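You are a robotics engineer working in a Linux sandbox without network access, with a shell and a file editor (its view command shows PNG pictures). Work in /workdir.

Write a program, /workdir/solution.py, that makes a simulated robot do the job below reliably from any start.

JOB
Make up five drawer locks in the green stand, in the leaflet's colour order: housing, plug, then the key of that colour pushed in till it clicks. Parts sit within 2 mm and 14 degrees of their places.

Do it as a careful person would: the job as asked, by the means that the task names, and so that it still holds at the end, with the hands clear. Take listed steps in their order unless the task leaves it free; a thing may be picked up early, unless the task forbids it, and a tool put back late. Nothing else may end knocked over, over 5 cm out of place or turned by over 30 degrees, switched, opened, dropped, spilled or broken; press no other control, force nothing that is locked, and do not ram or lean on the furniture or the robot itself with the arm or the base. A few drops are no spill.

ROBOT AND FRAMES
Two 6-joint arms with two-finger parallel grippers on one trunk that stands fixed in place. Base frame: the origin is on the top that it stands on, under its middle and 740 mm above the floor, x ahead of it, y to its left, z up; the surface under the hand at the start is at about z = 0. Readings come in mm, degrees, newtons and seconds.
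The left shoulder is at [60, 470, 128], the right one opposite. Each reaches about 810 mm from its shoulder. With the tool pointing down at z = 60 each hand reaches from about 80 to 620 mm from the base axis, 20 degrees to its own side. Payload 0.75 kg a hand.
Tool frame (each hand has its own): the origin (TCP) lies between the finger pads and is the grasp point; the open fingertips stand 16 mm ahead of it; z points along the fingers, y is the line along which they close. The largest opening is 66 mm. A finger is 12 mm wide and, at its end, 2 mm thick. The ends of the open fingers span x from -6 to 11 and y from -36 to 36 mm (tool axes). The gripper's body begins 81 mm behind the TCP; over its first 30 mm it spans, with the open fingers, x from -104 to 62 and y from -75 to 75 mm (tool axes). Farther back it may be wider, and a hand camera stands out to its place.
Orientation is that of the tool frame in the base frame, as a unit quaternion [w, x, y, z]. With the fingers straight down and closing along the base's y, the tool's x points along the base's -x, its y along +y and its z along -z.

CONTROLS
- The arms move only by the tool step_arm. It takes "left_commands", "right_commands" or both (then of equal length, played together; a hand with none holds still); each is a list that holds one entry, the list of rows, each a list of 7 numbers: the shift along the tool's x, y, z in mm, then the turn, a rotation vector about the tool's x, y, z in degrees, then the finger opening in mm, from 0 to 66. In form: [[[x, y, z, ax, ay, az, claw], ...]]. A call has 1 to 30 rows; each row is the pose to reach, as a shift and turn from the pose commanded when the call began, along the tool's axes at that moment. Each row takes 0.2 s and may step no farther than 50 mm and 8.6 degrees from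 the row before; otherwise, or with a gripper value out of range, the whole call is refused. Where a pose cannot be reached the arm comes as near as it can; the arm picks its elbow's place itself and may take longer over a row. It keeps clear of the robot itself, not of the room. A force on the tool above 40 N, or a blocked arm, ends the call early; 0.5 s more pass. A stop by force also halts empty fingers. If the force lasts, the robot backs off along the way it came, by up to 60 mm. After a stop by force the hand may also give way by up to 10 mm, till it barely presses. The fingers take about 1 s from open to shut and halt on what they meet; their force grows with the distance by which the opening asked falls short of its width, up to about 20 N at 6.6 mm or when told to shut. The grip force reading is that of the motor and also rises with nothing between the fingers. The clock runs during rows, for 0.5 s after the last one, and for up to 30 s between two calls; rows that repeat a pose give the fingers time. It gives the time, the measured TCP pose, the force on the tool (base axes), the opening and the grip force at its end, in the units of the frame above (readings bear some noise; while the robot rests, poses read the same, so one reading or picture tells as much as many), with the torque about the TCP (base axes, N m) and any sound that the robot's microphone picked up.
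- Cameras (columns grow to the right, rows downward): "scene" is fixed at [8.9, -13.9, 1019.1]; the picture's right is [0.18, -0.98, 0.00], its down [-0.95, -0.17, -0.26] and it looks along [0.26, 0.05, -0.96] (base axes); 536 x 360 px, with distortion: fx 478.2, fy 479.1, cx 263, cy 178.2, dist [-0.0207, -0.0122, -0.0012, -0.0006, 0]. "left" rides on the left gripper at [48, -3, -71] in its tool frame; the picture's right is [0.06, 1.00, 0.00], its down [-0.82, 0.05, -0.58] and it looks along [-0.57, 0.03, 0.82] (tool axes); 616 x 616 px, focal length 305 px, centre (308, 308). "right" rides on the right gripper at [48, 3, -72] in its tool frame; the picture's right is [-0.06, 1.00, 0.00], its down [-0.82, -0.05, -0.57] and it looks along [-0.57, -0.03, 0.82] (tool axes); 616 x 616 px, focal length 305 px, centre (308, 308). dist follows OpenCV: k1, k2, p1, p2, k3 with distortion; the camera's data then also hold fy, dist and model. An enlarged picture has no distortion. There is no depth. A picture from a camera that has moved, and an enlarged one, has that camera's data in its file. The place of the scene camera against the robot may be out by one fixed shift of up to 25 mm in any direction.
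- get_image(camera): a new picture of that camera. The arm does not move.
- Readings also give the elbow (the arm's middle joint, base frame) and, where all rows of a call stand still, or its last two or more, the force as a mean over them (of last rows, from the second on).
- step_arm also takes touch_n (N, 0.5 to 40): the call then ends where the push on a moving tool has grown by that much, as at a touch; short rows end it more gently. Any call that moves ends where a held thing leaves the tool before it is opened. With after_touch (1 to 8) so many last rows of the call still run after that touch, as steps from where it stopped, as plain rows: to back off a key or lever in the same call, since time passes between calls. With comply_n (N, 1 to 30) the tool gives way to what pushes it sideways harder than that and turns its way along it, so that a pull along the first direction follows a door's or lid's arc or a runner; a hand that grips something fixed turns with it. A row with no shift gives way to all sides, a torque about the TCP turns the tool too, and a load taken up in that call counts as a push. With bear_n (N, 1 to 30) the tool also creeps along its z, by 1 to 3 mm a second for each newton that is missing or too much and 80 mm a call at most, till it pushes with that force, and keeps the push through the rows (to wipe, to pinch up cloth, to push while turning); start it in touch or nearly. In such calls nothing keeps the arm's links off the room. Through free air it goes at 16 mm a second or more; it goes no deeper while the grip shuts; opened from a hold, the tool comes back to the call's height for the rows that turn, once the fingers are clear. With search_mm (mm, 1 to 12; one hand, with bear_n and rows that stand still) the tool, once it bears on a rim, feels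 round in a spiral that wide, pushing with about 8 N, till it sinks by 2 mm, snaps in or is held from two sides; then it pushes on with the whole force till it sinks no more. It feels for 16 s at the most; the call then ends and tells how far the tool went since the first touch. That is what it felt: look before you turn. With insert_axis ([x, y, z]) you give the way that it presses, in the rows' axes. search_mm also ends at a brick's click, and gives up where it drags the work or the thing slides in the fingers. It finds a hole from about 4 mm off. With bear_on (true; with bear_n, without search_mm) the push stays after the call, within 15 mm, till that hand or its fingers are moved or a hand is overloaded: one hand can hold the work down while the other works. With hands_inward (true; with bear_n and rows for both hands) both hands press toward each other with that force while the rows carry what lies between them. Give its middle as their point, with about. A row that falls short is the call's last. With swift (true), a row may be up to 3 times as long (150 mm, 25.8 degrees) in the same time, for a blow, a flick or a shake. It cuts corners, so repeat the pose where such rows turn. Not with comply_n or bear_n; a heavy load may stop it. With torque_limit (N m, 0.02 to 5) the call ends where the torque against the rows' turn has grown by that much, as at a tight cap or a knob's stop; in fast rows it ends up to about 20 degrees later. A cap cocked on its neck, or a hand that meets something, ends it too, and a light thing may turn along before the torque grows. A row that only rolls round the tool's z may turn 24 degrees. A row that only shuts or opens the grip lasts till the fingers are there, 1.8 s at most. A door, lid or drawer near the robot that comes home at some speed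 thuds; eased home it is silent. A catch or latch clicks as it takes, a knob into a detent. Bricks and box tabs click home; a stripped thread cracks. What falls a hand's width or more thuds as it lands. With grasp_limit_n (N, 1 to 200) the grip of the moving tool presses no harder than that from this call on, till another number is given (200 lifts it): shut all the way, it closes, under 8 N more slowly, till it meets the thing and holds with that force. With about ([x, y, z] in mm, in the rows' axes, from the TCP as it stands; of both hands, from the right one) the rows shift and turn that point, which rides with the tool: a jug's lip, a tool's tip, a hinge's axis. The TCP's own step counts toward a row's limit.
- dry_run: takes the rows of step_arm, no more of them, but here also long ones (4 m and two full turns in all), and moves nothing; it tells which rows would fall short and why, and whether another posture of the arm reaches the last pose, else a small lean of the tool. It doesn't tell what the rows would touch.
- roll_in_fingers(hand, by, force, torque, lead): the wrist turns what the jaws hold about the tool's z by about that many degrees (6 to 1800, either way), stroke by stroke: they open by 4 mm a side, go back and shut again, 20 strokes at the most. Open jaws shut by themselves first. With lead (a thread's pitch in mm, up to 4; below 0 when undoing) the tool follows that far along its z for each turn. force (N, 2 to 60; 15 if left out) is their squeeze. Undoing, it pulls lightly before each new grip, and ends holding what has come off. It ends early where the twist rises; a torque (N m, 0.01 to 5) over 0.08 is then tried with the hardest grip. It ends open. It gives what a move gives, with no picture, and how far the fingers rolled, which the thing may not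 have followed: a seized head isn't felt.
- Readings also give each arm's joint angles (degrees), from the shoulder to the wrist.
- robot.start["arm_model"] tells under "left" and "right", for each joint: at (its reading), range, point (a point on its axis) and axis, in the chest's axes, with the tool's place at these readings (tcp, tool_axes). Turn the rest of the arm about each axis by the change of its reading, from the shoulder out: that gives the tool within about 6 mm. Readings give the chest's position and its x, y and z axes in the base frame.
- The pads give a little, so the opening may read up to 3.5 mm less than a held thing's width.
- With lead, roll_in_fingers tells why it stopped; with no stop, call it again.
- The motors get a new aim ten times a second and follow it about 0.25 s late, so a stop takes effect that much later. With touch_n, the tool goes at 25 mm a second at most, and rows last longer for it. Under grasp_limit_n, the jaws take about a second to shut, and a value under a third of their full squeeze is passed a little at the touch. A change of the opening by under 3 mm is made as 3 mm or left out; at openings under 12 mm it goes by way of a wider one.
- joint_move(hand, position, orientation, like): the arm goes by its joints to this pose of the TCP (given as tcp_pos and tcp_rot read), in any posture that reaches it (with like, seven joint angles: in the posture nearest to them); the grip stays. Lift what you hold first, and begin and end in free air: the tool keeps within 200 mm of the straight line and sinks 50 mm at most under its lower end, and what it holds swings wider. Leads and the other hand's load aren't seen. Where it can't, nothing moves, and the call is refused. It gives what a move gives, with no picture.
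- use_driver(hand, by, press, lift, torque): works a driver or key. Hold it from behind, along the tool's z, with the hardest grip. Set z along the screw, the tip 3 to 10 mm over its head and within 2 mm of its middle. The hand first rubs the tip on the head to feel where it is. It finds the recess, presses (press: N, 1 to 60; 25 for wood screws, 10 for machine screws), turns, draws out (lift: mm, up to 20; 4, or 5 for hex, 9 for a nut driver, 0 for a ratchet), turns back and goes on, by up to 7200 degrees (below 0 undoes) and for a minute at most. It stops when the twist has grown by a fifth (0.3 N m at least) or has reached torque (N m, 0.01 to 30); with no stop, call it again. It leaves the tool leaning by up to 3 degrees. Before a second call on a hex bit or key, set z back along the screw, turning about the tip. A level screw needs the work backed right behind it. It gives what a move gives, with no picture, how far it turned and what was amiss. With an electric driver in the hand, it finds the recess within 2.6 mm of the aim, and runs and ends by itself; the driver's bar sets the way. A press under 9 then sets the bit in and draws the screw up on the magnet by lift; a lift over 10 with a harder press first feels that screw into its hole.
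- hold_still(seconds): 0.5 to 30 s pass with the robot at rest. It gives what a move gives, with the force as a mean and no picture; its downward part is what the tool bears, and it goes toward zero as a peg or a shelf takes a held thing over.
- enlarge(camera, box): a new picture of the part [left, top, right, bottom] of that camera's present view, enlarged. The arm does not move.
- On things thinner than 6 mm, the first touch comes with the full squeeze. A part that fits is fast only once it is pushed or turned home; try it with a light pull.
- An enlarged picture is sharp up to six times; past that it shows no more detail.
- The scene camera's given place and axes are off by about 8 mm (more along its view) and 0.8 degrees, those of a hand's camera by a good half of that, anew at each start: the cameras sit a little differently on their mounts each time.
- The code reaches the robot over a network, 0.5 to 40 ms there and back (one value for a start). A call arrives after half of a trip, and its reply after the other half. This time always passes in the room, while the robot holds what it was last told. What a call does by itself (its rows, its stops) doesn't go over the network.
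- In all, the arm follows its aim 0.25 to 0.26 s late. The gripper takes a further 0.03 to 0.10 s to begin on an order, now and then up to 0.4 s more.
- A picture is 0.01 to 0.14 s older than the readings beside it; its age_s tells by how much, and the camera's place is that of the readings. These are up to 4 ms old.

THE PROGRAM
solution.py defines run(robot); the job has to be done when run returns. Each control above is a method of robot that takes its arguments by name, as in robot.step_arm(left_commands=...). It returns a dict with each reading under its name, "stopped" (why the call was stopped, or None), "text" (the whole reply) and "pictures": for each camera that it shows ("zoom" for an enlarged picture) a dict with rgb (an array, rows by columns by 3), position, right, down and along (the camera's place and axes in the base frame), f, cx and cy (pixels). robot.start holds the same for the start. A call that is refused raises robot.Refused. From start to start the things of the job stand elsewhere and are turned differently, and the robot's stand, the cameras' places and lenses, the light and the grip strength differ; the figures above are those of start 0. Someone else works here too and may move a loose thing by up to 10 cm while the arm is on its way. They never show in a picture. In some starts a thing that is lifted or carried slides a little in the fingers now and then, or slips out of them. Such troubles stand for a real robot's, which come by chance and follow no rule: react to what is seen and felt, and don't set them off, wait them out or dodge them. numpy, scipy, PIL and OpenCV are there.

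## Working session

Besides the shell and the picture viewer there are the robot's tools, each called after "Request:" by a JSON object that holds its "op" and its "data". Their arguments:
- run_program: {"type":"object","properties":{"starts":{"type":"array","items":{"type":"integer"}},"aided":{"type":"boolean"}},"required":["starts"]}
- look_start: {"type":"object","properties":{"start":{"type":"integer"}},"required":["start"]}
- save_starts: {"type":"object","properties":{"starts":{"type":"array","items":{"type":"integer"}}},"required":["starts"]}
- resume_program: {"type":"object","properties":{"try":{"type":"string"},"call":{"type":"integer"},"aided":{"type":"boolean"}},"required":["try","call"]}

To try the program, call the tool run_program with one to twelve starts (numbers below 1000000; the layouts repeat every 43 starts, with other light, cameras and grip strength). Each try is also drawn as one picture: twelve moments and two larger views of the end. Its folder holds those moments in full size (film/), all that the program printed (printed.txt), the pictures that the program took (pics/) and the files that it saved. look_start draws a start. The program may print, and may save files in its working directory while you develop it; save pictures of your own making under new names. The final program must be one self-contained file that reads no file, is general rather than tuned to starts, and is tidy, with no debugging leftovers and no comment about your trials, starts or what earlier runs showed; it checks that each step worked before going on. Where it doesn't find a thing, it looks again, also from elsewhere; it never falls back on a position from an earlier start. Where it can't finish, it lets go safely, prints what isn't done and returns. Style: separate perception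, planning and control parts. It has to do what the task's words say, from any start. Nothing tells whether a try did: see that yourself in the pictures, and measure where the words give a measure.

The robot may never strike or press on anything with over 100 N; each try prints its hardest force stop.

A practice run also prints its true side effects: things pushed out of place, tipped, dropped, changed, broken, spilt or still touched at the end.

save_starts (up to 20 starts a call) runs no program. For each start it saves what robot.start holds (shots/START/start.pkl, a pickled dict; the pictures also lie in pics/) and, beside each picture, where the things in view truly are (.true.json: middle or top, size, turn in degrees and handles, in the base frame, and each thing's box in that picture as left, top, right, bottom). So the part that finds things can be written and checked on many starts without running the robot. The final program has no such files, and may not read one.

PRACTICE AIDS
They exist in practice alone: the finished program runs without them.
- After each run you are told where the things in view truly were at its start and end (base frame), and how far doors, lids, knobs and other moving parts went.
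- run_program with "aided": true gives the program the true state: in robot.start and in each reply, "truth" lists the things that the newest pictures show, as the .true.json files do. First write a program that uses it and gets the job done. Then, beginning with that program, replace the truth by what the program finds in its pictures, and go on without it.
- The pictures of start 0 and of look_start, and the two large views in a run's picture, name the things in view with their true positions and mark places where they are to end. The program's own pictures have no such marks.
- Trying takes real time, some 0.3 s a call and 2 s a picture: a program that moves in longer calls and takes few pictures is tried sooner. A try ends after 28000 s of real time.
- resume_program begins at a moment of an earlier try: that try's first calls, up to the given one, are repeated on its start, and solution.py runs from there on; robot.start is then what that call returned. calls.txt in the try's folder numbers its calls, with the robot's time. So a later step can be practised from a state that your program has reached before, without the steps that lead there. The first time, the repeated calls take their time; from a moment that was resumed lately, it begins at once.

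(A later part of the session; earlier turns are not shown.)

```bash
cd /workdir; cat dev/src/45_plan* dev/src/50_arm*
```

```text
# ---------------------------------------------------------------- planning: grasps, places and routes

PAD_DEPTH, OPENING_MARGIN, HOVER, REGRASP_COST = 5.5, 9.0, 40.0, 50.0


def grasps_of(kind):
    """Poses of the tool in a part's frame: the fingers close across its axis and may lean about that line."""
    leans = ([0, 10, 20, 28, 35, 42, 49, 56, 70, 90], [75, 90, 105], [90, 110, 124, 131, 138, 145])
    grasps = []
    for depth, lean in zip(kind.pads, leans):
        R = about(EZ, np.arange(0, 360.0, 180 if kind is KEY else 15))[:, None] @ DOWN @ about(EY, np.union1d(lean, np.negative(lean)))
        grasps.append(Pose(-depth * EZ, R) * Pose(PAD_DEPTH * EZ - FINGERTIP))
    return Pose.join(grasps)


def clear_of_floor(kind, tools, floor):
    """How far tools must rise for their open fingertips to clear a floor."""
    tips = np.vstack([finger_points(FINGER_CORNERS[:4], kind.width + OPENING_MARGIN, side) for side in (1, -1)])
    return np.maximum(floor + 1.2 - tools(tips)[..., 2].min(-1), 0)


def hold_costs(arm, kind, tools, floor, solids, most_rise):
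    """What it costs an arm to have its tool at each of these poses round a part; infinite where it can't be done."""
    lean, roll = slant(-tools.R[..., 2]), np.abs(tools.R[..., 2, 1])
    costs = np.where((lean < 59) & (roll < 0.3), 0.2 * lean + 3 * (lean / 40) ** 4 + 40 * roll, np.inf)
    usable = np.isfinite(costs)
    tools = tools[usable]
    rise = clear_of_floor(kind, tools, floor)
    tools = tools.shifted(rise[:, None] * EZ)
    codes = np.round(np.c_[tools.p, 50 * tools.R.reshape(-1, 9)] + 0.123) @ np.exp(np.arange(12))
    _, first, same = np.unique(codes, return_index=True, return_inverse=True)
    tools = tools[first]
    q = arm.chain.reach(tools)
    extra = arm.chain.strain(q) + 0.3 * arm.chain.strain(arm.chain.reach(tools.shifted(EZ * (HOVER + 5))))
    extra += np.where(rise[first] < most_rise, rise[first], np.inf)
    reached = np.isfinite(extra)
    gaps = arm_clearance(arm.chain, q[reached], hand_spheres(kind.width + OPENING_MARGIN), solids, 8.0, table=-3.0)
    extra[reached] += np.where(gaps > -2, 45 * (1 - gaps / 8.0) ** 2 + 80 * np.maximum(0.8 - gaps, 0), np.inf)
    folded = np.isfinite(extra) & (q[:, 2] > FOLDED)
    gaps = arm_clearance(arm.chain, q[folded] - arm.offset, hand_spheres(WIDE), [arm.berth], 20.0, table=-50.0)
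    extra[folded] += np.where(gaps > -12, 40 * (1 - gaps / 20.0) ** 2, np.inf)
    costs[usable] += extra[same]
    return costs


def squared_up(pose, across):
    """A round part's pose, rolled about its own axis till its y is as near as can be to a direction."""
    return pose * upright(0, 0, 0, angle_about(EZ, EY, pose.R.T @ across))


def free_spots(solids, count=26):
    """Places on the table, spread over its middle, with room round them; and that room."""
    spots = level_grid(np.arange(100, 431, 10.0), np.arange(-260, 301, 10.0))
    column = spots[:, None] + np.array([5.0, 30.0, 60.0])[:, None] * EZ
    room = clearance(column, np.zeros(3), solids, 75)
    liking, chosen = np.where(room > 33, room - 0.12 * np.abs(spots[:, 1]) - 0.05 * np.abs(spots[:, 0] - 230), -np.inf), []
    while len(chosen) < count and np.isfinite(liking.max()):
        chosen.append(liking.argmax())
        liking[np.linalg.norm(spots - spots[chosen[-1]], axis=1) < 55] = -np.inf
    return spots[chosen], room[chosen]


class Plan:
    """The cheapest way of one part to its seat: directly, or set down and taken anew on the way."""

    def __init__(self, world, arms, part, lock):
        self.world, self.arms, self.part, self.kind = world, arms, part, part.kind
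        self.solids = world.solids(without=part)
        self.grasps = grasps_of(self.kind)
        self.seats = world.stand * lock.seat(self.kind) * upright(0, 0, 0, np.array([0.0, 180.0]))
        self.to_seat = np.array([self.seat_costs(arm, self.grasps).min(0) for arm in arms])
        self.rests = self.onward = self.to_rest = None

    def seat_costs(self, arm, grasps):
        tools = self.seats[:, None] * grasps
        lean = slant(-tools.R[..., 2])
        costs = hold_costs(arm, self.kind, tools, self.kind.rim(self.seats[0]), self.solids, 10.0)
        if self.kind is KEY:
            return costs
        return costs + np.where(lean < 37, 0.4 * lean, np.inf) + 6 * np.abs(tools.R[..., 1] @ self.world.stand.R[:, 1])

    def rest_costs(self, arm, rests, grasps):
        return hold_costs(arm, self.kind, rests[:, None] * grasps, 0.0, self.solids, 7.0 if self.kind is KEY else 4.0)

    def weigh_rests(self):
        """Finds poses on the table at which the part could wait, and what the way on from each would cost."""
        shapes = [] if self.kind is KEY else self.kind.rests["standing"][:1]
        if self.kind is KEY or not self.part.standing:
            shapes += [self.kind.rests["lying"][0] * upright(0, 0, 0, roll) for roll in (0, 180)]
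        spots, room = free_spots(self.solids)
        places = Pose(spots[:, None], about(EZ, np.arange(0, 360.0, 30)))
        self.rests = Pose.join([places * shape for shape in shapes])
        toll = REGRASP_COST + np.tile(np.repeat(0.4 * (75 - room), 12), len(shapes)) + 0.2 * slant(self.rests.R[..., 2])
        table = np.stack([self.rest_costs(arm, self.rests, self.grasps) for arm in self.arms], 1)
        seatable = ((self.rests.R[:, 2, 2] > 0.9) | (self.kind is KEY))[:, None, None]
        self.to_rest = np.full(self.to_seat.shape, np.inf)
        for _ in range(3):
            exits = np.where(seatable, np.minimum(self.to_seat, self.to_rest), self.to_rest)
            self.onward = toll + (table + exits).min((1, 2), initial=np.inf)
            self.to_rest = (table + self.onward[:, None, None]).min(0, initial=np.inf)

    def pick(self, near=None, shunned=()):
        """Cost, arm and tool pose of the best grasp; near is an arm that should keep its posture if it can."""
        pose = self.part.pose
        if self.kind is not KEY and abs(pose.R[2, 2]) < 0.5:
            pose = squared_up(pose, np.cross(EZ, pose.R[:, 2]))
        aside = np.array([0.0, -2.7, 2.7])[:, None]
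        tools, floor = pose * self.grasps * Pose(aside[..., None] * EX), pose(self.kind.hull())[:, 2].min()
        floor = floor if floor > 3 else 0.0
        costs = np.array([hold_costs(arm, self.kind, tools, floor, self.solids, 7.0 if self.kind is KEY else 4.0) for arm in self.arms])
        costs += 4 * np.abs(aside)
        for k, arm in enumerate(self.arms):
            if arm is near:
                costs[k] -= 12 * np.exp(-(np.linalg.norm(tools.R - arm.pose.R, axis=(-2, -1)) / 0.25) ** 2)
            for R in shunned:
                costs[k] += 15 * np.exp(-(np.linalg.norm(tools.R - R, axis=(-2, -1)) / 0.6) ** 2)
        to_seat = (self.to_seat if self.part.standing or self.kind is KEY else self.to_seat + np.inf)[:, None]
        if self.rests is None and (costs + to_seat).min() > costs.min() + REGRASP_COST:
            self.weigh_rests()
        costs += to_seat if self.rests is None else np.minimum(to_seat, self.to_rest[:, None])
        k, *best = np.unravel_index(costs.argmin(), costs.shape)
        tool = tools[tuple(best)]
        return costs.min(), self.arms[k], tool.shifted(EZ * clear_of_floor(self.kind, tool, floor))

    def stand_off(self, arm, tool):
        """A small level shift that keeps the open fingers farther from what stands near while they go down or up."""
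        shifts = np.vstack([0 * EX, 2.5 * ring(1, 0, 8)[:, :3]])
        spheres = hand_spheres(self.kind.width + OPENING_MARGIN)
        gaps = clearance(tool.shifted(shifts + 3 * EZ)(spheres[:, :3]), spheres[:, 3], self.solids, 4.0)
        return shifts[np.argmax(gaps - 0.2 * np.linalg.norm(shifts, axis=1) - 0.15 * np.abs(shifts @ tool.R[:, 1]))]

    def place(self, arm, held):
        """For a part held thus in the tool frame: its goal, whether that is its seat, and the held pose to use."""
        costs = self.seat_costs(arm, Pose.join([held.inv()]))[:, 0]
        options = [(costs.min(), self.seats[costs.argmin()], True, held)]
        if self.rests is None and costs.min() > REGRASP_COST + 15:
            self.weigh_rests()
        if self.rests is not None and len(self.rests):
            level = held if self.kind is KEY else squared_up(held, EY)
            standing = self.rests.R[:, 2, 2] > 0.9
            for chosen, pose in ((standing, held), (~standing, level)):
                if chosen.any():
                    rests = self.rests[chosen]
                    costs = self.rest_costs(arm, rests, Pose.join([pose.inv()]))[:, 0] + np.minimum(self.onward[chosen], 1e3)
                    options.append((costs.min(), rests[costs.argmin()], False, pose))
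        return min(options, key=lambda option: option[0])


def vantage(arms, target, distance, solids, yaw=0.0, side=None, above=25.0):
    """Arm and joint angles from which a hand camera has a point in the clear band over its fingers.

    The line of sight is as near as can be to straight down, or to the direction side; the hand's yaw near the one given.
    """
    wanted = -EZ if side is None else unit(side)
    leans = level_grid(*[np.array([-40, -28, -18, -9, 0, 9, 18, 28, 40.0])] * 2)
    yaws = np.arange(-180, 180.0, 20)
    costs = (0.7 * np.linalg.norm(leans, axis=1)[:, None] + 0.2 * np.abs(yaws)).ravel()
    options = []
    for arm in arms:
        sight = arm.eye.pose.R @ about(EX, above) @ EZ
        aimed = Rotation.align_vectors([wanted, about(EZ, yaw) @ EY], [sight, EY], [1e3, 1])[0].as_matrix()
        R = (turn(leans)[:, None] @ about(wanted, yaws) @ aimed).reshape(-1, 3, 3)
        q = arm.chain.reach(Pose(target, R) * Pose(-arm.eye.pose.p - distance * sight))
        total = costs + 0.5 * arm.chain.strain(q)
        best = [k for k in np.argsort(total)[:300] if np.isfinite(total[k])]
        free = arm_clearance(arm.chain, q[best], hand_spheres(WIDE), solids, 30.0) > 25
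        options += [(total[k], arm, q[k]) for k in np.array(best, int)[free][:1]]
    return min(options, key=lambda option: option[0])[1:] if options else (None, None)


def route(chain, start, end, spheres, solids):
    """Joint angles along a way between two postures, arched as little as keeps it clear."""
    t = np.linspace(0, 1, 41)[:, None]
    best = -np.inf, None
    for back, up in ((0, 0), (3, 2), (6, 4), (12, 0), (10, 8), (20, 0), (16, 14), (30, -10), (30, 10), (45, -10)):
        path = start + t * (end - start) + np.sin(np.pi * t).clip(0) ** 0.6 * [0, -back, -up, 0, back + up, 0]
        path[1:-1] = np.clip(path[1:-1], chain.low + 4 + 8 * np.eye(6)[2], chain.high - 4)
        gaps = arm_clearance(chain, path, spheres, solids, 25.0)
        gone = np.r_[0, np.linalg.norm(np.diff(chain.pose(path).p, axis=0), axis=1).cumsum()]
        spare = (gaps - np.minimum(22, np.minimum(gaps[0] + 0.2 * gone, gaps[-1] + 0.2 * (gone[-1] - gone)))).min()
        if spare > best[0]:
            best = spare, path
        if spare > -2:
            break
    return best[1]


# ---------------------------------------------------------------- control: one arm

# Degrees by which friction lets each joint trail its aim.
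DEAD_BAND = np.array([0.12, 0.8, 0.48, 0.2, 0.25, 0.2])
HARDEST_PUSH = 32.0


class Mishap(Exception):
    """A step didn't work out; the job goes on from a fresh look."""


SETBACKS = (Mishap, ValueError, cv2.error)


class Arm:
    """One arm with its gripper and camera. q are the motors' readings, q + offset the true joint angles.

    berth is the room round its base from which the robot keeps the hand out.
    """

    def __init__(self, robot, side):
        self.robot, self.side = robot, side
        self.sign = 1 if side == "left" else -1
        self.chain = Chain(robot.start, side)
        self.claw, self.clicked = WIDE, False
        self.berth = Solid(Pose(self.chain.points[0] * [1, 1, 0]), (0, 0, 88), 106)
        self.lag, self.offset = np.zeros(6), np.zeros(6)
        self.read(robot.start)
        self.eye = Eye(self.chain.pose(self.q).inv() * View(robot.start["pictures"][side]).camera)

    @property
    def pose(self):
        return self.chain.pose(self.q + self.offset)

    @property
    def holding(self):
        return self.claw == 0 and self.width > 3

    def read(self, reply):
        w, x, y, z = reply[self.side + "_tcp_rot"]
        read = Pose(reply[self.side + "_tcp_pos"], Rotation.from_quat([x, y, z, w]).as_matrix())
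        q = np.array(reply[self.side + "_joint angles"])[JOINTS]
        tool, jac = self.chain.jacobian(q)
        self.q = q + np.linalg.solve(jac.T @ jac + np.eye(6), jac.T @ read.minus(tool))
        self.width = reply[self.side + "_grip_width"]
        self.force = np.array(reply[self.side + "_contact_force"])
        self.clicked |= any(sound in str(reply.get("heard")) for sound in ("snap", "click"))

    def look(self, at=None, size=None, box=None):
        """A picture from the hand: the whole, or enlarged to a box of pixels or to so many mm round a point."""
        if at is not None:
            whole = View(self.robot.start["pictures"][self.side])
            whole.camera = self.pose * self.eye.pose
            half = int(np.clip(size / 2 * whole.scale(at), whole.size[0] / 12, whole.size[0] / 2))
            u, v = np.clip(whole.project(at), half, whole.size - half).astype(int).tolist()
            box = [u - half, v - half, u + half, v + half]
        if box is None:
            view = View(self.robot.get_image(camera=self.side)["pictures"][self.side])
        else:
            view = View(self.robot.enlarge(camera=self.side, box=box)["pictures"]["zoom"])
        q = self.chain.solve(view.camera * self.eye.given.inv(), self.q)
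        if q is not None:
            self.lag, self.q = self.lag + self.q - q, q
        tool = self.pose
        view.camera = tool * self.eye.pose
        for side in (1, -1):
            for corners in (FINGER_CORNERS, FINGER_ROOT):
                view.hide(tool(finger_points(corners, self.width, side)))
        margin = 2 * int(0.25 * view.scale(tool(FINGERTIP))) + 3
        view.hidden = cv2.dilate(view.hidden, np.ones((margin, margin), np.uint8))
        note(cam=view.camera, tool=tool, width=self.width, side=self.side)  #DBG
        return view

    def commands(self, aims):
        """The rows for some aims, which are given as motor angles."""
        steps = self.chain.pose(self.q + self.lag).inv() * self.chain.pose(np.array(aims))
        return {self.side + "_commands": [np.c_[steps.p, turn_of(steps.R), np.full(len(aims), self.claw)].tolist()]}

    def reaches(self, goal):
        """Whether the robot lets the tool go straight to a pose near by."""
        q = self.chain.solve(goal, self.q + self.offset)
        return q is not None and "short" not in self.robot.dry_run(**self.commands([q - self.offset]))["text"]

    def widen_berth(self):
        if self.q[2] > FOLDED:
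            self.berth = Solid(self.berth.pose, self.berth.half + 3 * EZ, self.berth.radius + 5)

    def send(self, aims, claw=None, pressing=False):
        """Plays rows. Unless it is pressing, what lag friction doesn't explain is taken for sag."""
        self.claw = self.claw if claw is None else float(min(claw, WIDE))
        before, held = self.q, self.holding
        try:
            reply = self.robot.step_arm(**self.commands(aims))
        except self.robot.Refused as refusal:
            raise Mishap(f"the {self.side} arm refused a move: {refusal}") from refusal
        self.read(reply)
        moved = self.q - before
        trust = 0 if pressing else np.clip((np.abs(moved) - 0.1) / 3.0, 0, 1) * 0.7 + 0.3 * (np.abs(moved) > 0.1)
        self.lag = aims[-1] - self.q
        self.lag += trust * (np.sign(moved) * DEAD_BAND - self.lag)
        if reply["stopped"]:
            self.lag = np.zeros(6)
            raise Mishap(f"the {self.side} arm was stopped: {reply['stopped']}")
        if held and not self.holding:
            raise Mishap(f"the {self.side} hand holds nothing")

    def grip(self, opening):
        self.send([self.q + self.lag] * 3, opening)

    def relax(self):
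        """Takes back the push that the arm has built up against something."""
        self.send([self.q] * 2)

    def follow(self, path, step=33.0, claw=None, pressing=False):
        """Moves along true joint angles, so many mm a row, with each aim ahead by what friction will take."""
        tools = self.chain.pose(path)
        turns = np.linalg.norm(turn_of(tools.R[1:] @ flipped(tools.R[:-1])), axis=1)
        rows = np.r_[0, np.maximum(np.linalg.norm(np.diff(tools.p, axis=0), axis=1) / step, turns / 6.0).cumsum()]
        at = np.linspace(0, rows[-1], max(2, int(np.ceil(rows[-1])) + 1))
        path = np.stack([np.interp(at, rows, joint) for joint in np.transpose(path)], 1)
        for first in range(0, len(path) - 1, 28):
            lag, aims = self.lag if pressing else np.clip(self.lag, -2.5 * DEAD_BAND, 2.5 * DEAD_BAND), []
            piece = path[first:first + 29]
            for a, b in zip(piece, piece[1:]):
                way = np.sign(b - a) * (np.abs(b - a) > 0.02)
                lag = lag + way * np.maximum(0.85 * DEAD_BAND - way * lag, 0)
                aims.append(b - self.offset + lag)
            self.send(aims + aims[-1:], claw, pressing)

    def go(self, *goals, **options):
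        """Moves the tool in straight lines through some poses."""
        path, start = [self.q + self.offset], self.pose
        for goal in goals:
            gap = goal.minus(start)
            for t in np.linspace(0, 1, 2 + int(np.abs(gap).max() / 12))[1:]:
                path.append(self.chain.solve(start.nudged(gap * t), path[-1]))
                if path[-1] is None:
                    raise Mishap(f"the {self.side} arm can't reach that far")
            start = goal
        self.follow(np.array(path), **options)

    def miss(self, goal, tip):
        """The level shift that would bring a point of the tool over its place in a pose."""
        return (goal(tip) - self.pose(tip)) * [1, 1, 0]

    def steer(self, goal, tip, drop=0.0, pressing=False):
        """Brings a point of the tool over its place while it sinks; a small miss is left to the wrist, which sticks least."""
        here, miss, now = self.pose, self.miss(goal, tip), self.q + self.offset
        q = self.chain.solve(here.shifted(-drop * EZ), now)
        if q is None or np.linalg.norm(miss) > 3 or np.abs(goal.minus(here)[3:]).max() > 2:
            return self.go(goal.shifted((here.p[2] - drop - goal.p[2]) * EZ), pressing=pressing)
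        if np.linalg.norm(miss) > 0.15:
            tool, axes, points = self.chain.links(q)
            jac = np.c_[np.radians(np.cross(axes, tool(tip) - points))[:, :2], axes[:, 2]][3:].T
            q[3:] += np.linalg.solve(jac.T @ jac + 0.05 * np.eye(3), jac.T @ miss)
        self.follow(np.array([now, q]), pressing=pressing)

    def settle(self, goal, tolerance, tip=FINGERTIP):
        for _ in range(3):
            if np.linalg.norm(self.miss(goal, tip)) > tolerance:
                self.steer(goal, tip)
                note(settle=-self.miss(goal, tip))  #DBG

    def creep(self, goal, step, limit, tip=None, until=lambda: False):
        """Sinks step by step to the height of a pose, straight down or steering a point of the tool to its place.

        Tells whether it got there; it stops where it makes no headway though its push has grown by the limit in N.
        """
        free, short = None, 0.0
        for _ in range(60):
            here = self.pose
            gap = here.p[2] - goal.p[2]
            if gap < 0.5 or until():
                return True
            drop = min(step, max(gap, 1.0))
            self.steer(*((here, FINGERTIP) if tip is None else (goal, tip)), drop, pressing=True)
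            headway = here.p[2] - self.pose.p[2]
            short += drop - headway
            note(creep=np.r_[-self.miss(goal, FINGERTIP if tip is None else tip)[:2], self.pose.p[2] - goal.p[2]], force=self.force, short=short, free=free)  #DBG
            if free is None or headway > 0.6 * drop:
                free, short = self.force[2], 0.0
            if short > 3.5 and self.force[2] - free > limit or short > 2 * limit + 2 or np.linalg.norm(self.force) > HARDEST_PUSH:
                break
        return until()

    def rise(self, height, **options):
        """Moves straight up, drawing in toward the shoulder where the arm would get too long."""
        tool = self.pose
        inward = unit((self.chain.points[1] - tool.p) * [1, 1, 0])
        goals = tool.shifted(height * EZ + np.outer(np.arange(0, 60, 4.0), inward))
        self.go(goals[np.argmax(self.chain.reach(goals)[:, 2] > 12)], **options)

    def swing(self, q, solids, load=None, claw=None):
        """Goes to a posture by a clear route; load are spheres in the tool frame that it carries."""
        if q is None or not np.all(np.isfinite(q)):
            raise Mishap(f"the {self.side} arm can't reach that far")
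        spheres = hand_spheres(self.width if claw is None else max(claw, self.width))
        spheres = spheres if load is None else np.vstack([spheres, load])
        self.follow(route(self.chain, self.q + self.offset, q, spheres, solids), claw=claw)
        if np.linalg.norm(self.pose.p - self.chain.pose(q).p) > 20:
            raise Mishap(f"the {self.side} arm fell short")
```

```bash
cd /workdir; cat dev/src/60_scout*
```

```text
# ---------------------------------------------------------------- control: looking round

SURVEY_TILES = [[left, 0, left + 250, 250] for left in (0, 183, 366)]

# Views of the stand for calibration: mm along it from its middle, distance, and the hand's yaw and leans in degrees.
STAND_VIEWS = [(40, 230, 0, 15, 0), (80, 190, 60, 10, -10), (90, 180, -60, 15, 10), (60, 150, 0, 5, 15), (110, 150, 20, -15, -10),
               (20, 170, -20, 30, -5), (100, 130, 0, 10, 0)]


class Scout:
    """Takes the hands round to see things, and keeps the world up to date."""

    def __init__(self, robot):
        self.arms = [Arm(robot, "left"), Arm(robot, "right")]
        self.world = World([arm.chain.points[0] for arm in self.arms])
        self.busy = list(self.arms)
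        self.stand, self.stand_lost, self.surveys = None, False, 0

    def park(self, arm):
        if arm in self.busy:
            arm.swing(arm.chain.reach(Pose((270, 480 * arm.sign, 240), DOWN)), self.world.solids(), claw=WIDE)
            self.busy.remove(arm)

    def use(self, arm):
        """Gets the other arm out of the way."""
        for other in self.arms:
            if other is not arm:
                self.park(other)
        self.busy = [arm]

    def view_from(self, target, distance, arms=None, **options):
        """Brings a hand to where its camera looks at a point; None if no hand gets there."""
        arm, q = vantage(arms or self.arms, np.array(target, float), distance, self.world.solids(), **options)
        if arm is not None:
            self.use(arm)
            arm.swing(q, self.world.solids(), claw=WIDE)
        return arm

    def aim(self, arm, target, distance, yaw, inward, ahead):
        """Turns a hand's camera on a point, leaning farther inward where the arm needs that; tells whether it could."""
        sight = arm.eye.pose.R @ about(EX, 24.0) @ EZ
        for extra in (0, 10, 20, 30):
            R = turn([-arm.sign * (inward + extra), ahead, 0]) @ about(EZ, arm.sign * yaw) @ DOWN
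            tool = Pose(target, R) * Pose(-arm.eye.pose.p - distance * sight)
            q = arm.chain.reach(tool)
            if q[2] > 25 and q[4] > 12 and tool.p[2] > 88:
                if arm_clearance(arm.chain, q[None], hand_spheres(WIDE), self.world.solids(), 20.0)[0] > 15:
                    arm.swing(q, self.world.solids())
                    return True
        return False

    def measure_eye(self, arm):
        for openings in ((24.0, WIDE), (36.0, 14.0, WIDE)):
            views, widths = [], []
            for opening in openings:
                arm.grip(opening)
                view = arm.look(arm.pose((3, 0, 5)), 60) if opening < 30 else arm.look()
                view.camera, view.hidden[:] = arm.eye.given, 0
                views.append(view)
                widths.append(arm.width)
            eye = find_eye(views, widths)
            if eye is not None:
                arm.eye.measured = eye
                return
        raise Mishap(f"the {arm.side} camera doesn't show the fingers")

    def calibrate(self):
        """Finds the stand, and with it where the hands and their cameras truly are."""
        calibration = Calibration(self.arms)
        for arm in self.arms:
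            self.use(arm)
            known = self.world.stand is not None
            guess = self.world.stand if known else upright(240, 0, STAND_TOP, -90)
            for k, (shift, distance, yaw) in enumerate([((0, 0, 0), 280, 0), ((-40, 30, 0), 320, 20), ((40, -30, 0), 320, -20)]):
                if self.aim(arm, guess.p + shift, distance, yaw, 25, 0):
                    if arm.eye.measured is arm.eye.given:
                        self.measure_eye(arm)
                    view = arm.look()
                    fit = search_stand(view, guess, 70 if known else 130)
                    note(first=(arm.side, round(fit.score, 2), fit.count))  #DBG
                    if fit.score > 0.55 and fit.count > 150:
                        break
            else:
                raise Mishap(f"the {arm.side} hand doesn't find the stand")
            calibration.add(arm, view, fit)
            self.world.stand = calibration.stand
            for along, *place in STAND_VIEWS:
                if self.aim(arm, calibration.stand((-arm.sign * along, 0, 0)), *place):
                    view = arm.look()
                    fit = search_stand(view, calibration.stand, 18)
                    view.forget()
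                    note(cal=(arm.side, round(fit.score, 2), fit.count, fit.pose.minus(calibration.stand)))  #DBG
                    if fit.score > 0.55:
                        calibration.add(arm, view, fit)
            calibration.revise()
            self.stand = self.world.stand = calibration.stand
        note(calibrated=calibration.state, scores=[round(s.score, 2) for s in calibration.sightings])  #DBG

    def study_leaflet(self):
        """Finds the leaflet and reads the colour order from it."""
        for across, distance in ((-80, 370), (-170, 330), (10, 350), (-120, 400)):
            arm = self.view_from((520, across, 70), distance, side=(1, 0.05, -0.5))
            leaflet = arm and find_leaflet(arm.look())
            if leaflet is None:
                continue
            self.world.leaflet, bar = leaflet, leaflet(LEAFLET_BAR.p)
            arm = self.view_from(bar, 0.65 * distance, side=-leaflet.R[:, 2] - 0.4 * EZ)
            order = arm and read_leaflet(arm.look(bar, 190), leaflet)
            note(leaflet=leaflet, order=order)  #DBG
            if order:
                self.world.locks = [Lock(index, colour) for index, colour in enumerate(order)]
                return
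        raise Mishap("the leaflet can't be read")

    def scan(self, places, yaw):
        """Enlarged pictures of the table round some places."""
        views, sheet = [], rectangle(LEAFLET_HALF_WIDTH + 4, LEAFLET_HEIGHT / 2, 0, 30)[:, :3] + EY * (LEAFLET_HEIGHT / 2 - 3)
        self.world.stand = self.stand
        for x, y in places:
            arm = self.view_from((x, y, 15), 290, yaw=yaw)
            for box in SURVEY_TILES if arm else ():
                views.append(arm.look(box=box))
                note(tile=len(views))  #DBG
                views[-1].hide(self.world.leaflet(sheet))
        return views

    def take_stock(self, views):
        """Brings the loose parts up to date from some views; one that they should show and don't is doubted."""
        world = self.world
        found = find_parts(views, world, [part for part in world.parts if not part.lock])
        unseen = [part for part in world.parts if part.lock or not any(clash(part, new) for new in found)]
        for part in unseen:
            if not part.lock and any(view.shows(view.project(part.middle), 50) for view in views):
                part.support *= 0.5
        world.parts = sort_out(found + unseen, world)
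        note(surveyed=[(p.kind.name, p.colour, p.pose, p.support, 100) for p in world.parts], boards=world.boards, stand=world.stand)  #DBG

    def survey(self):
        """Looks over the whole table for the boards and the loose parts, each time from other places."""
        shift, yaw = [((0, 0), 0), ((60, 90), 25), ((-50, -90), -25)][self.surveys % 3]
        self.surveys += 1
        columns = (370, 30, -310) if self.arms[0] in self.busy else (-310, 30, 370)
        views = self.scan([(x + shift[0], y + shift[1]) for k, y in enumerate(columns) for x in (135, 285, 435)[::(-1) ** k]], yaw)
        boards = find_boards(views)
        self.world.boards = boards + [old for old in self.world.boards if not any(new.p[2] == old.p[2] for new in boards)]
        self.take_stock(views)

    def look_round(self, point):
        """Looks for the loose parts within a hand's width of a point."""
        self.take_stock(self.scan([(point[0] + shift, point[1]) for shift in (-75, 0, 75)], 0))

    def see_stand(self, view):
        """The stand's pose as a close view tells it."""
        stand = refit(view, bench_model(self.world.locks), self.stand, 2.5)
        if stand is None:
            self.stand_lost = True
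            raise Mishap("the stand isn't clear to see")
        return stand

    def find_stand_again(self):
        for side in (EX, -EX):
            arm = self.view_from(self.stand.p, 290, side=0.3 * side - EZ)
            view = arm and arm.look()
            fit = arm and search_stand(view, self.stand, 110, [lock.index for lock in self.world.locks if not lock.parts])
            if fit and fit.score > 0.5 and fit.count > 120:
                self.stand = self.world.stand = levelled(view, fit.pose, STAND_TOP, fit.pose.p)
                self.stand_lost = False
                return
        raise Mishap("the stand isn't found")

    def inspect(self, arm, part):
        """Brings the world up to date round a part that a hand hovers over; gives the part as it is now seen."""
        world, view = self.world, arm.look(part.middle, 125)
        if part.lock:
            return self.judge(view, part.lock, part.kind)

        def refitted(pose, model, slack, solid):
            seen = solid.distance(part.middle[None])[0] < 45 and refit(view, model, pose, slack)
            return levelled(view, seen, pose.p[2], part.middle) if seen else pose

        supports = world.supports()
        world.boards = [refitted(board, board_model(board.p[2], 2.0), 4.0, solid) for board, solid in zip(world.boards, supports)]
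        world.stand = refitted(self.stand, bench_model(world.locks), 2.5, supports[-1])
        others = [other for other in world.parts if other is not part]
        found = find_parts([view], world, [part] + [other for other in others if np.linalg.norm(other.middle - part.middle) < 70])
        world.parts = sort_out(found + [other for other in others if not any(clash(other, new) for new in found)], world, found)
        same = [new for new in found if new in world.parts and new.kind is part.kind and (new.kind is HOUSING or new.colour == part.colour)]
        note(inspected=part.pose, found=[(p.kind.name, p.colour, p.pose, p.support) for p in found])  #DBG
        if not same:
            raise Mishap(f"a {part.kind.name} is no longer where it was seen")
        return min(same, key=lambda new: np.linalg.norm(new.middle - part.middle))

    def judge(self, view, lock, kind):
        """Records whether a lock's part is home, from a view of it; gives the part if it is stuck on its way there."""
        lock.parts[kind] = lock.seat(kind)
        stand = refit(view, bench_model(self.world.locks), self.stand, 2.5) or self.stand
        del lock.parts[kind]
        pose = find_in_lock(view, stand, lock, kind)
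        self.world.parts = [part for part in self.world.parts if part.lock is not lock]
        if pose is None:
            raise Mishap(f"the {kind.name} isn't in the {lock.colour} lock")
        if lock.holds(kind, pose):
            lock.parts[kind] = pose
            return None
        self.world.stand = levelled(view, stand, STAND_TOP, stand(pose.p))
        self.world.parts.append(Part(kind, self.world.stand * pose, lock=lock))
        return self.world.parts[-1]

    def check(self, lock, kind):
        """Goes to look whether a lock's part is home, from a second side if the first doesn't show it."""
        seat = self.stand * lock.seat(kind)
        for side in (EX, -EX):
            arm = self.view_from(seat.p, 165, side=0.6 * side - EZ)
            with suppress(Mishap):
                return arm and self.judge(arm.look(seat.p, 140), lock, kind)
```

```bash
cd /workdir; cat dev/src/70_job*; cat dev/logwrap.py dev/tl.py dev/pv.py dev/ed.py
```

```text
# ---------------------------------------------------------------- control: handling the parts

# Shifts in mm, along the stand and across it, by which each new try at a hole differs from the measured place.
PECKS = [(0, 0), (0, 0), (0.45, 0), (-0.45, 0), (0, 0.6), (0, -0.6), (0.8, 0), (-0.8, 0), (0.4, 0.9), (-0.4, -0.9)]


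class Carry:
    """One trip of one part: to its seat if the grasp allows that, else to a place where it can be taken better."""

    def __init__(self, scout, part, lock, shunned):
        self.scout, self.world = scout, scout.world
        self.part, self.kind, self.lock, self.shunned = part, part.kind, lock, shunned
        self.opening = self.kind.width + OPENING_MARGIN
        self.arm = self.plan = self.held = None
        self.entered, self.whereabouts = False, part.middle

    def run(self):
        try:
            tool = self.hover()
            if tool is not None:
                self.take(tool)
                self.deliver()
        except SETBACKS:
            self.abandon()
            raise

    def hover(self):
        """Brings a hand over the part and settles on a grasp, in the light of what it sees from there."""
        for _ in range(6):
            self.plan = Plan(self.world, self.scout.arms, self.part, self.lock)
            cost, arm, tool = self.plan.pick(self.arm, self.shunned)
            note(pick=tool, cost=cost, side=arm.side, part=self.part.pose, kind=self.kind.name)  #DBG
            if not np.isfinite(cost):
                if self.arm is not None:
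                    break
                self.arm = self.scout.view_from(self.part.middle, 150)
                if self.arm is None:
                    break
            elif arm is self.arm and np.abs(tool.shifted(HOVER * EZ).minus(arm.pose)).max() < 22:
                if arm.reaches(tool.shifted(-2 * EZ)):
                    return tool
                note(barred=tool)  #DBG
                arm.widen_berth()
                self.shunned.append(tool.R)
                continue
            else:
                self.arm = arm
                self.scout.use(arm)
                arm.swing(arm.chain.reach(tool.shifted(HOVER * EZ)), self.world.solids(), claw=self.opening)
            self.part = self.scout.inspect(self.arm, self.part)
            if self.part is None:
                return None
        raise Mishap(f"no grasp fits a {self.kind.name}")

    def take(self, tool):
        arm, part, kind = self.arm, self.part, self.kind
        aside = self.plan.stand_off(arm, tool)
        arm.go(Pose(arm.pose.p, tool.R), tool.shifted(aside + 30 * EZ), claw=self.opening)
        if not arm.creep(tool.shifted(aside + 14 * EZ), 8, 6, FINGERTIP):
            raise Mishap(f"the way down to a {kind.name} is blocked")
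        pads = part.pose.inv()(tool(FINGERTIP - PAD_DEPTH * EZ))
        fit = locate(arm.look(part.middle, 70), kind, part.pose, (1.2, 1.5, 2, 4), seated=bool(part.lock) or kind is KEY and part.standing)
        note(second=fit.pose, shift=fit.pose(pads) - part.pose(pads), score=fit.score, count=fit.count)  #DBG
        if fit.score < 0.36:
            raise Mishap(f"a {kind.name} is no longer where it was seen")
        tool = tool.shifted(np.clip(fit.pose(pads) - part.pose(pads), [-5, -5, -2.5], [5, 5, 2.5]))
        self.shunned.append(tool.R)
        arm.settle(tool.shifted(aside), 1.5)
        if not arm.creep(tool.shifted(aside + 0.3 * EZ), 4, 5, FINGERTIP) and arm.pose.p[2] > tool.p[2] + 3:
            raise Mishap(f"the way down to a {kind.name} is blocked")
        arm.relax()
        arm.settle(tool, 0.9)
        self.held = arm.pose.inv() * fit.pose
        note(grasp=arm.pose.minus(tool))  #DBG
        arm.grip(0)
        self.held = self.held.shifted(-self.held(pads)[1] * EY)
        if not kind.width - 9 < arm.width < kind.width + 4:
            raise Mishap(f"the fingers missed a {kind.name}")
        self.world.parts.remove(part)
        self.entered = kind is KEY and bool(part.lock) and (self.world.stand.inv() * fit.pose).p[2] < kind.seat + kind.entry - kind.lead
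        if not self.entered:
            arm.go(arm.pose.shifted(aside * (kind is not KEY) + 6 * EZ), arm.pose.shifted(aside * (kind is not KEY) + 25 * EZ), step=8)
            arm.rise(22)

    def look_at_held(self, centre=None, size=80):
        """Measures the part's pose in the fingers anew; gives the picture, with the part blanked out."""
        arm = self.arm
        view = arm.look((arm.pose * self.held)(self.kind.middle) if centre is None else centre, size)
        held = find_held(view, arm.pose, self.kind, self.held)
        if held is None:
            raise Mishap(f"the {self.kind.name} in the hand isn't clear to see")
        self.held = held
        view.hide((arm.pose * held)(self.kind.hull(1.5)))
        return view

    def bring(self, goal, height):
        """Carries the part to a height over a pose."""
        load = np.array([(*self.held(z * EZ), radius) for radius, top, bottom in self.kind.drums for z in np.linspace(top, bottom, 3)])
        self.arm.swing(self.arm.chain.reach((goal * self.held.inv()).shifted(height * EZ)), self.plan.solids, load)

    def deliver(self):
        if self.entered:
            return self.drive_home(self.world.stand * self.lock.seat(self.kind))
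        with suppress(Mishap):
            self.look_at_held()
        for _ in range(3):
            cost, goal, is_seat, planned = self.plan.place(self.arm, self.held)
            note(place=goal, cost=cost, is_seat=is_seat)  #DBG
            if not np.isfinite(cost):
                break
            before = self.held
            goal = goal * planned.inv() * before
            self.bring(goal, self.kind.entry + 22 if is_seat else 30)
            seat = self.measure(goal) if is_seat else self.look_at_held()
            if np.abs(self.held.minus(before)).max() < 6:
                return self.insert(seat) if is_seat else self.set_down(goal)
        raise Mishap(f"the {self.kind.name} sits badly in the fingers")

    def set_down(self, goal):
        arm, tool = self.arm, goal * self.held.inv()
        arm.go(tool.shifted(18 * EZ), tool.shifted(7 * EZ), step=8)
        arm.creep(tool.shifted(-4 * EZ), 2.0, 2.5)
        note(down=arm.pose.minus(tool))  #DBG
        if arm.pose.p[2] > tool.p[2] + 5:
            raise Mishap(f"something is in the way of the {self.kind.name}")
        self.part.pose, self.part.lock = (arm.pose * self.held).shifted((tool.p[2] - arm.pose.p[2]) * EZ), None
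        self.world.parts.append(self.part)
        self.shunned.clear()
        self.let_go()

    def let_go(self):
        self.arm.relax()
        if self.arm.claw == 0:
            self.arm.grip(max(self.opening, self.arm.width + OPENING_MARGIN))
        self.arm.go(self.arm.pose.shifted(14 * EZ), step=7)
        self.arm.rise(HOVER - 12)

    def measure(self, seat):
        """Measures the part and the stand in one picture; gives the seat, turned like the one given."""
        tip = (self.arm.pose * self.held)(self.kind.tip)
        view = self.look_at_held((tip + seat(-self.kind.seat * EZ)) / 2 + 5 * EZ, 135)
        measured = self.scout.see_stand(view) * self.lock.seat(self.kind)
        return measured * upright(0, 0, 0, 180 * (measured.R[:, 0] @ seat.R[:, 0] < 0))

    def tool_for(self, seat, depth):
        """The tool's pose with the part's tip so deep in its lock; a tilt too small to matter is left as it is."""
        goal, now = seat.shifted((self.kind.entry - depth) * EZ), self.arm.pose * self.held
        if np.abs(goal.minus(now)[3:]).max() > 1.2:
            return goal * self.held.inv()
        return self.arm.pose.shifted(goal(self.kind.tip) - now(self.kind.tip))

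    def insert(self, seat):
        """Feels for the hole with light pecks, measuring anew before each."""
        arm, kind = self.arm, self.kind
        for dither in PECKS:
            arm.go(self.tool_for(seat, -10), self.tool_for(seat, -5.5), step=7)
            seat = self.measure(seat)
            tool, tip = self.tool_for(seat.shifted(self.world.stand.R @ [*dither, 0]), kind.lead + 1), self.held(kind.tip)
            arm.settle(tool, 0.3, tip)
            arm.creep(tool, 2.0, 6.0 if kind is KEY else 3.0, tip)
            depth = kind.lead + 1 + tool.p[2] - arm.pose.p[2]
            note(peck=-arm.miss(tool, tip), depth=depth, kind=kind.name)  #DBG
            if depth > kind.lead - 1:
                self.entered = True
                return self.drive_home(seat)
            arm.go(arm.pose.shifted((depth + 8) * EZ), step=7)
        raise Mishap(f"the {kind.name} doesn't go into the {self.lock.colour} lock")

    def drive_home(self, seat):
        """Takes a part that has entered its lock the rest of the way: a key till it clicks, the others till they can drop in."""
        arm, kind = self.arm, self.kind
        tool = arm.pose.shifted((seat.p - (arm.pose * self.held).p)[2] * EZ)
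        if kind is KEY:
            arm.clicked = False
            arm.creep(tool.shifted(5 * EZ), 6.0, 12, until=lambda: arm.clicked)
            arm.creep(tool.shifted(-7 * EZ), 2.5, 24, until=lambda: arm.clicked)
            self.lock.clicked, self.lock.pushes = self.lock.clicked or arm.clicked, self.lock.pushes + 1
        else:
            arm.creep(tool.shifted((clear_of_floor(kind, tool, kind.rim(seat)) + 0.3) * EZ), 4.0, 5)
        note(driven=arm.pose.minus(tool))  #DBG
        self.let_go()
        self.scout.judge(arm.look(seat.p, 135), self.lock, kind)

    def abandon(self):
        """Lets go where it does no harm, and lifts the hand clear."""
        arm = self.arm
        if arm is None:
            return
        if arm.holding and not self.entered and self.part not in self.world.parts:
            with suppress(*SETBACKS):
                self.lay_aside()
        self.whereabouts = self.part.middle if self.held is None else arm.pose.p
        if arm.pose.p[2] < 130 or arm.claw == 0:
            self.let_go()

    def lay_aside(self):
        """Lowers what the hand holds onto a free place of the table, however it sits in the fingers."""
        arm = self.arm
        arm.rise(25)
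        spots, room = free_spots(self.plan.solids)
        part = arm.pose * self.held
        goals = part.shifted(spots - [*part(self.kind.middle)[:2], part(self.kind.hull())[:, 2].min()])
        tools = goals * self.held.inv()
        costs = arm.chain.strain(arm.chain.reach(tools.shifted(30 * EZ))) + 0.1 * np.linalg.norm(tools.p - arm.pose.p, axis=1) - room
        costs += 100 * ~np.isfinite(hold_costs(arm, self.kind, tools, 0.0, self.plan.solids, 20.0))
        tool = tools[costs.argmin()]
        self.bring(goals[costs.argmin()], 30)
        arm.creep(tool.shifted(-EZ * np.clip(tool(FINGERTIP)[2] - 3, 0, 15)), 4.0, 3)


# ---------------------------------------------------------------- control: the job

TRIES, MOST_SETBACKS, MOST_SURVEYS = 8, 40, 10


class Job:
    def __init__(self, robot):
        self.scout = Scout(robot)
        self.world = self.scout.world
        self.setbacks, self.troubles = 0, []

    def work(self):
        for step in (self.scout.calibrate, self.scout.study_leaflet, self.scout.survey):
            if not any(self.attempt(step) for _ in range(3)):
                return
        for _ in range(2):
            for stage, kind in enumerate(KINDS):
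                for lock in self.world.locks:
                    if len(lock.parts) == stage:
                        self.fit(kind, lock)

    def attempt(self, step, *arguments):
        """Tells whether a step went through."""
        try:
            step(*arguments)
        except SETBACKS as setback:
            self.setbacks += 1
            print(setback)
            note(mishap=str(setback))  #DBG
            isinstance(setback, Mishap) or __import__("traceback").print_exc()  #DBG
            return False
        return True

    def choose(self, kind, lock):
        """The part for a lock: the one stuck in it, else the one of its colour, or the housing that has given least trouble."""
        def liking(part):
            troubles = sum(np.linalg.norm(part.middle - place) < 15 for place in self.troubles)
            return bool(part.lock), part.support > FIRM_SUPPORT, -troubles, part.middle[1]

        return max((part for part in self.world.parts if part.kind is kind and part.lock in (None, lock)
                    and (kind is HOUSING or part.colour == lock.colour)), key=liking, default=None)

    def fit(self, kind, lock):
        """Gets one part home, by as many trips as that takes."""
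        shunned, part = [], None
        for _ in range(TRIES):
            if kind in lock.parts or self.setbacks > MOST_SETBACKS:
                return
            part = part if part in self.world.parts else self.choose(kind, lock)
            if part is not None:
                carry = Carry(self.scout, part, lock, shunned)
                part = carry.part if self.attempt(carry.run) else self.recover(carry)
            elif self.scout.surveys < MOST_SURVEYS:
                self.attempt(self.scout.survey)

    def recover(self, carry):
        """Looks at how things stand after a trip that went wrong."""
        scout, lock = self.scout, carry.lock
        self.troubles.append(carry.part.middle)
        if scout.stand_lost:
            self.attempt(scout.find_stand_again)
        if carry.part.lock or np.linalg.norm((carry.whereabouts - scout.stand(lock.seat(carry.kind).p))[:2]) < 60:
            self.attempt(scout.check, lock, carry.kind)
        if carry.kind not in lock.parts and not any(part.lock is lock for part in self.world.parts):
            self.attempt(scout.look_round, carry.whereabouts)

    def undone(self):
        if not self.world.locks:
            return ["all five locks"]
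        return [f"the {kind.name} of the {lock.colour} lock" for lock in self.world.locks for kind in KINDS if kind not in lock.parts]

    def leave(self):
        for arm in self.scout.arms:
            self.attempt(self.scout.park, arm)
        print("Not done: " + ", ".join(self.undone()) if self.undone() else "All five locks are made up.")


def run(robot):
    job = Job(robot)
    try:
        job.work()
    finally:
        job.leave()

_LOG = []
def _plain(x):
    if isinstance(x, Pose): return ('POSE', x.p, x.R)
    if isinstance(x, (list, tuple)): return type(x)(_plain(a) for a in x)
    if isinstance(x, dict): return {k: _plain(a) for k, a in x.items()}
    return x
def note(**kw): _LOG.append(('note', _plain(kw), {'pictures': {}}))
class _Logged:
    def __init__(s, robot):
        s._r = robot; s.start = robot.start; s.Refused = robot.Refused; s.log = _LOG
        s._add('start', {}, robot.start)
    def _add(s, name, kw, r):
        o = {k: v for k, v in r.items() if k != 'pictures'}
        o['pictures'] = {c: {k: v for k, v in p.items() if k != 'rgb'} for c, p in r.get('pictures', {}).items()}
        s.log.append((name, kw, o))
    def __getattr__(s, name):
        f = getattr(s._r, name)
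        def call(**kw):
            try:
                r = f(**kw)
            except s.Refused as e:
                s.log.append((name, kw, {'refused': str(e), 'pictures': {}})); raise
            s._add(name, kw, r); return r
        return call
MOST_SETBACKS, MOST_SURVEYS = 10, 4
_run = run
def run(robot):
    import pickle
    del _LOG[:]
    try:
        _run(_Logged(robot))
    finally:
        pickle.dump(_LOG, open('log.pkl', 'wb'))
from an import *
R=Run(sys.argv[1]); lo=int(sys.argv[2]) if len(sys.argv)>2 else 0; hi=int(sys.argv[3]) if len(sys.argv)>3 else 10**9; V='-v' in sys.argv
f=lambda a:'('+' '.join('%.1f'%x for x in np.ravel(a))+')'; line=''; call=0; t=0
for i,(n,kw,r) in enumerate(R.log):
    if n not in('note','start'): call+=1; t=r.get('time_s',t)
    if not lo<=i<=hi: continue
    s=None
    if r.get('stopped'): s='STOP '+r['stopped'][:60]
    if r.get('heard'): s='<%s>'%r['heard']
    if n=='note':
        if 'pick' in kw: s='\n%d c%d t%d PICK %s %s c%.0f %s lean%.0f'%(i,call,t,kw['kind'],kw['side'][0],kw['cost'],f(kw['part'].p),slant(-kw['pick'].R[:,2]))
        elif 'inspected' in kw: s='saw['+' '.join('%s%s%.0f/%.0f'%(k[0],(c or '-')[0],100*su,np.linalg.norm(p.p-kw['inspected'].p)) for k,c,p,su in kw['found'])+']'
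        elif 'second' in kw: s='2nd%.0f%s'%(100*kw['score'],f(kw['shift']))
        elif 'grasp' in kw: s='g'+f(kw['grasp'][:3])
        elif 'held' in kw: s='H%.0f'%(100*kw['score'])+(f(kw['held'].minus(kw['guess'])) if V or np.abs(kw['held'].minus(kw['guess'])).max()>3 else '')
        elif 'place' in kw: s='%s c%.0f'%('SEAT' if kw['is_seat'] else 'REST'+f(kw['place'].p),kw['cost'])
        elif 'refit' in kw: s='S%.0f'%(100*kw['score'])+(f(kw['refit'].minus(kw['guess'])[:3]) if V else '')
        elif 'peck' in kw: s='peck%.1f%s'%(kw['depth'],f(kw['peck'][:2]))
        elif 'driven' in kw: s='drv%.1f'%kw['driven'][2]
        elif 'down' in kw: s='down'+f(kw['down'][:3])
        elif 'seated' in kw: s='IN%.0f/%.0f%s'%(100*kw['score'],100*kw['support'],f(kw['off'][[0,1,2,5]]))
        elif 'barred' in kw: s='BARRED'
        elif 'mishap' in kw: s='\n%d !!%s'%(i,kw['mishap'])
        elif 'surveyed' in kw: s='\n%d SURVEY %d parts %d boards'%(i,len(kw['surveyed']),len(kw['boards']))
        elif 'creep' in kw and V: s='\n   cr%s F%s sh%.1f'%(f(kw['creep'][:3]),f(kw['force']),kw['short'])
    if s: print(s,end=' ')
print()
# show the pictures before given note indices with the fitted models
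from an import *
R=Run(sys.argv[1]); ims=[]; ids=[int(a) for a in sys.argv[2:] if a.isdigit()]
for i in ids:
    v=R.view(i); im=np.clip(v.rgb[:,:,::-1]*1.3,0,255).astype(np.uint8); im[v.hidden>0]//=2
    j=i
    while 'cam' not in R.log[j][1]: j-=1
    j+=1; kind=None
    for k in range(j,0,-1):
        if R.log[k][0]=='note' and 'pick' in R.log[k][1]: kind=KN[R.log[k][1]['kind']]; break
    def dr(kind,p,seated=False,col=(0,255,255)):
        if '-n' not in sys.argv: draw(v,placed(kind.model(1.5,seated=seated)(p.inv()(v.camera.p)),p),im,col)
    st=None
    while j<len(R.log) and R.log[j][0]=='note':
        kw=R.log[j][1]; j+=1
        if 'found' in kw:
            for k,c,p,s in kw['found']: dr(KN[k],p)
            dr(kind,kw['inspected'],col=(255,0,255))
        if 'second' in kw: dr(kind,kw['second'])
        if 'held' in kw: dr(kind,v.tool*kw['held'])
        if 'refit' in kw and abs(kw['refit'].p[2]-44)<6: st=kw['refit']; draw(v,placed(stand_model()(st.inv()(v.camera.p)),st),im,(255,255,0))
        if 'seated' in kw and st: dr(KN[kw['kind']],st*kw['seated'],True)
    cv2.putText(im,str(i),(5,25),0,.8,(0,0,255),2); ims.append(im)
mont(ims,min(len(ims),3 if len(ims)!=4 else 2) if len(ims)<7 else 4,'view/m1.png',.8 if len(ims)<7 else .65)
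def sub(f,a,b,cnt=1):
    f='dev/src/'+f+'.py'; s=open(f).read(); assert a in s,(f,a); open(f,'w').write(s.replace(a,b,cnt))
def between(f,a,b,new):
    f='dev/src/'+f+'.py'; s=open(f).read(); i=s.index(a); j=s.index(b,i) if b else len(s); open(f,'w').write(s[:i]+new+s[j:])
```

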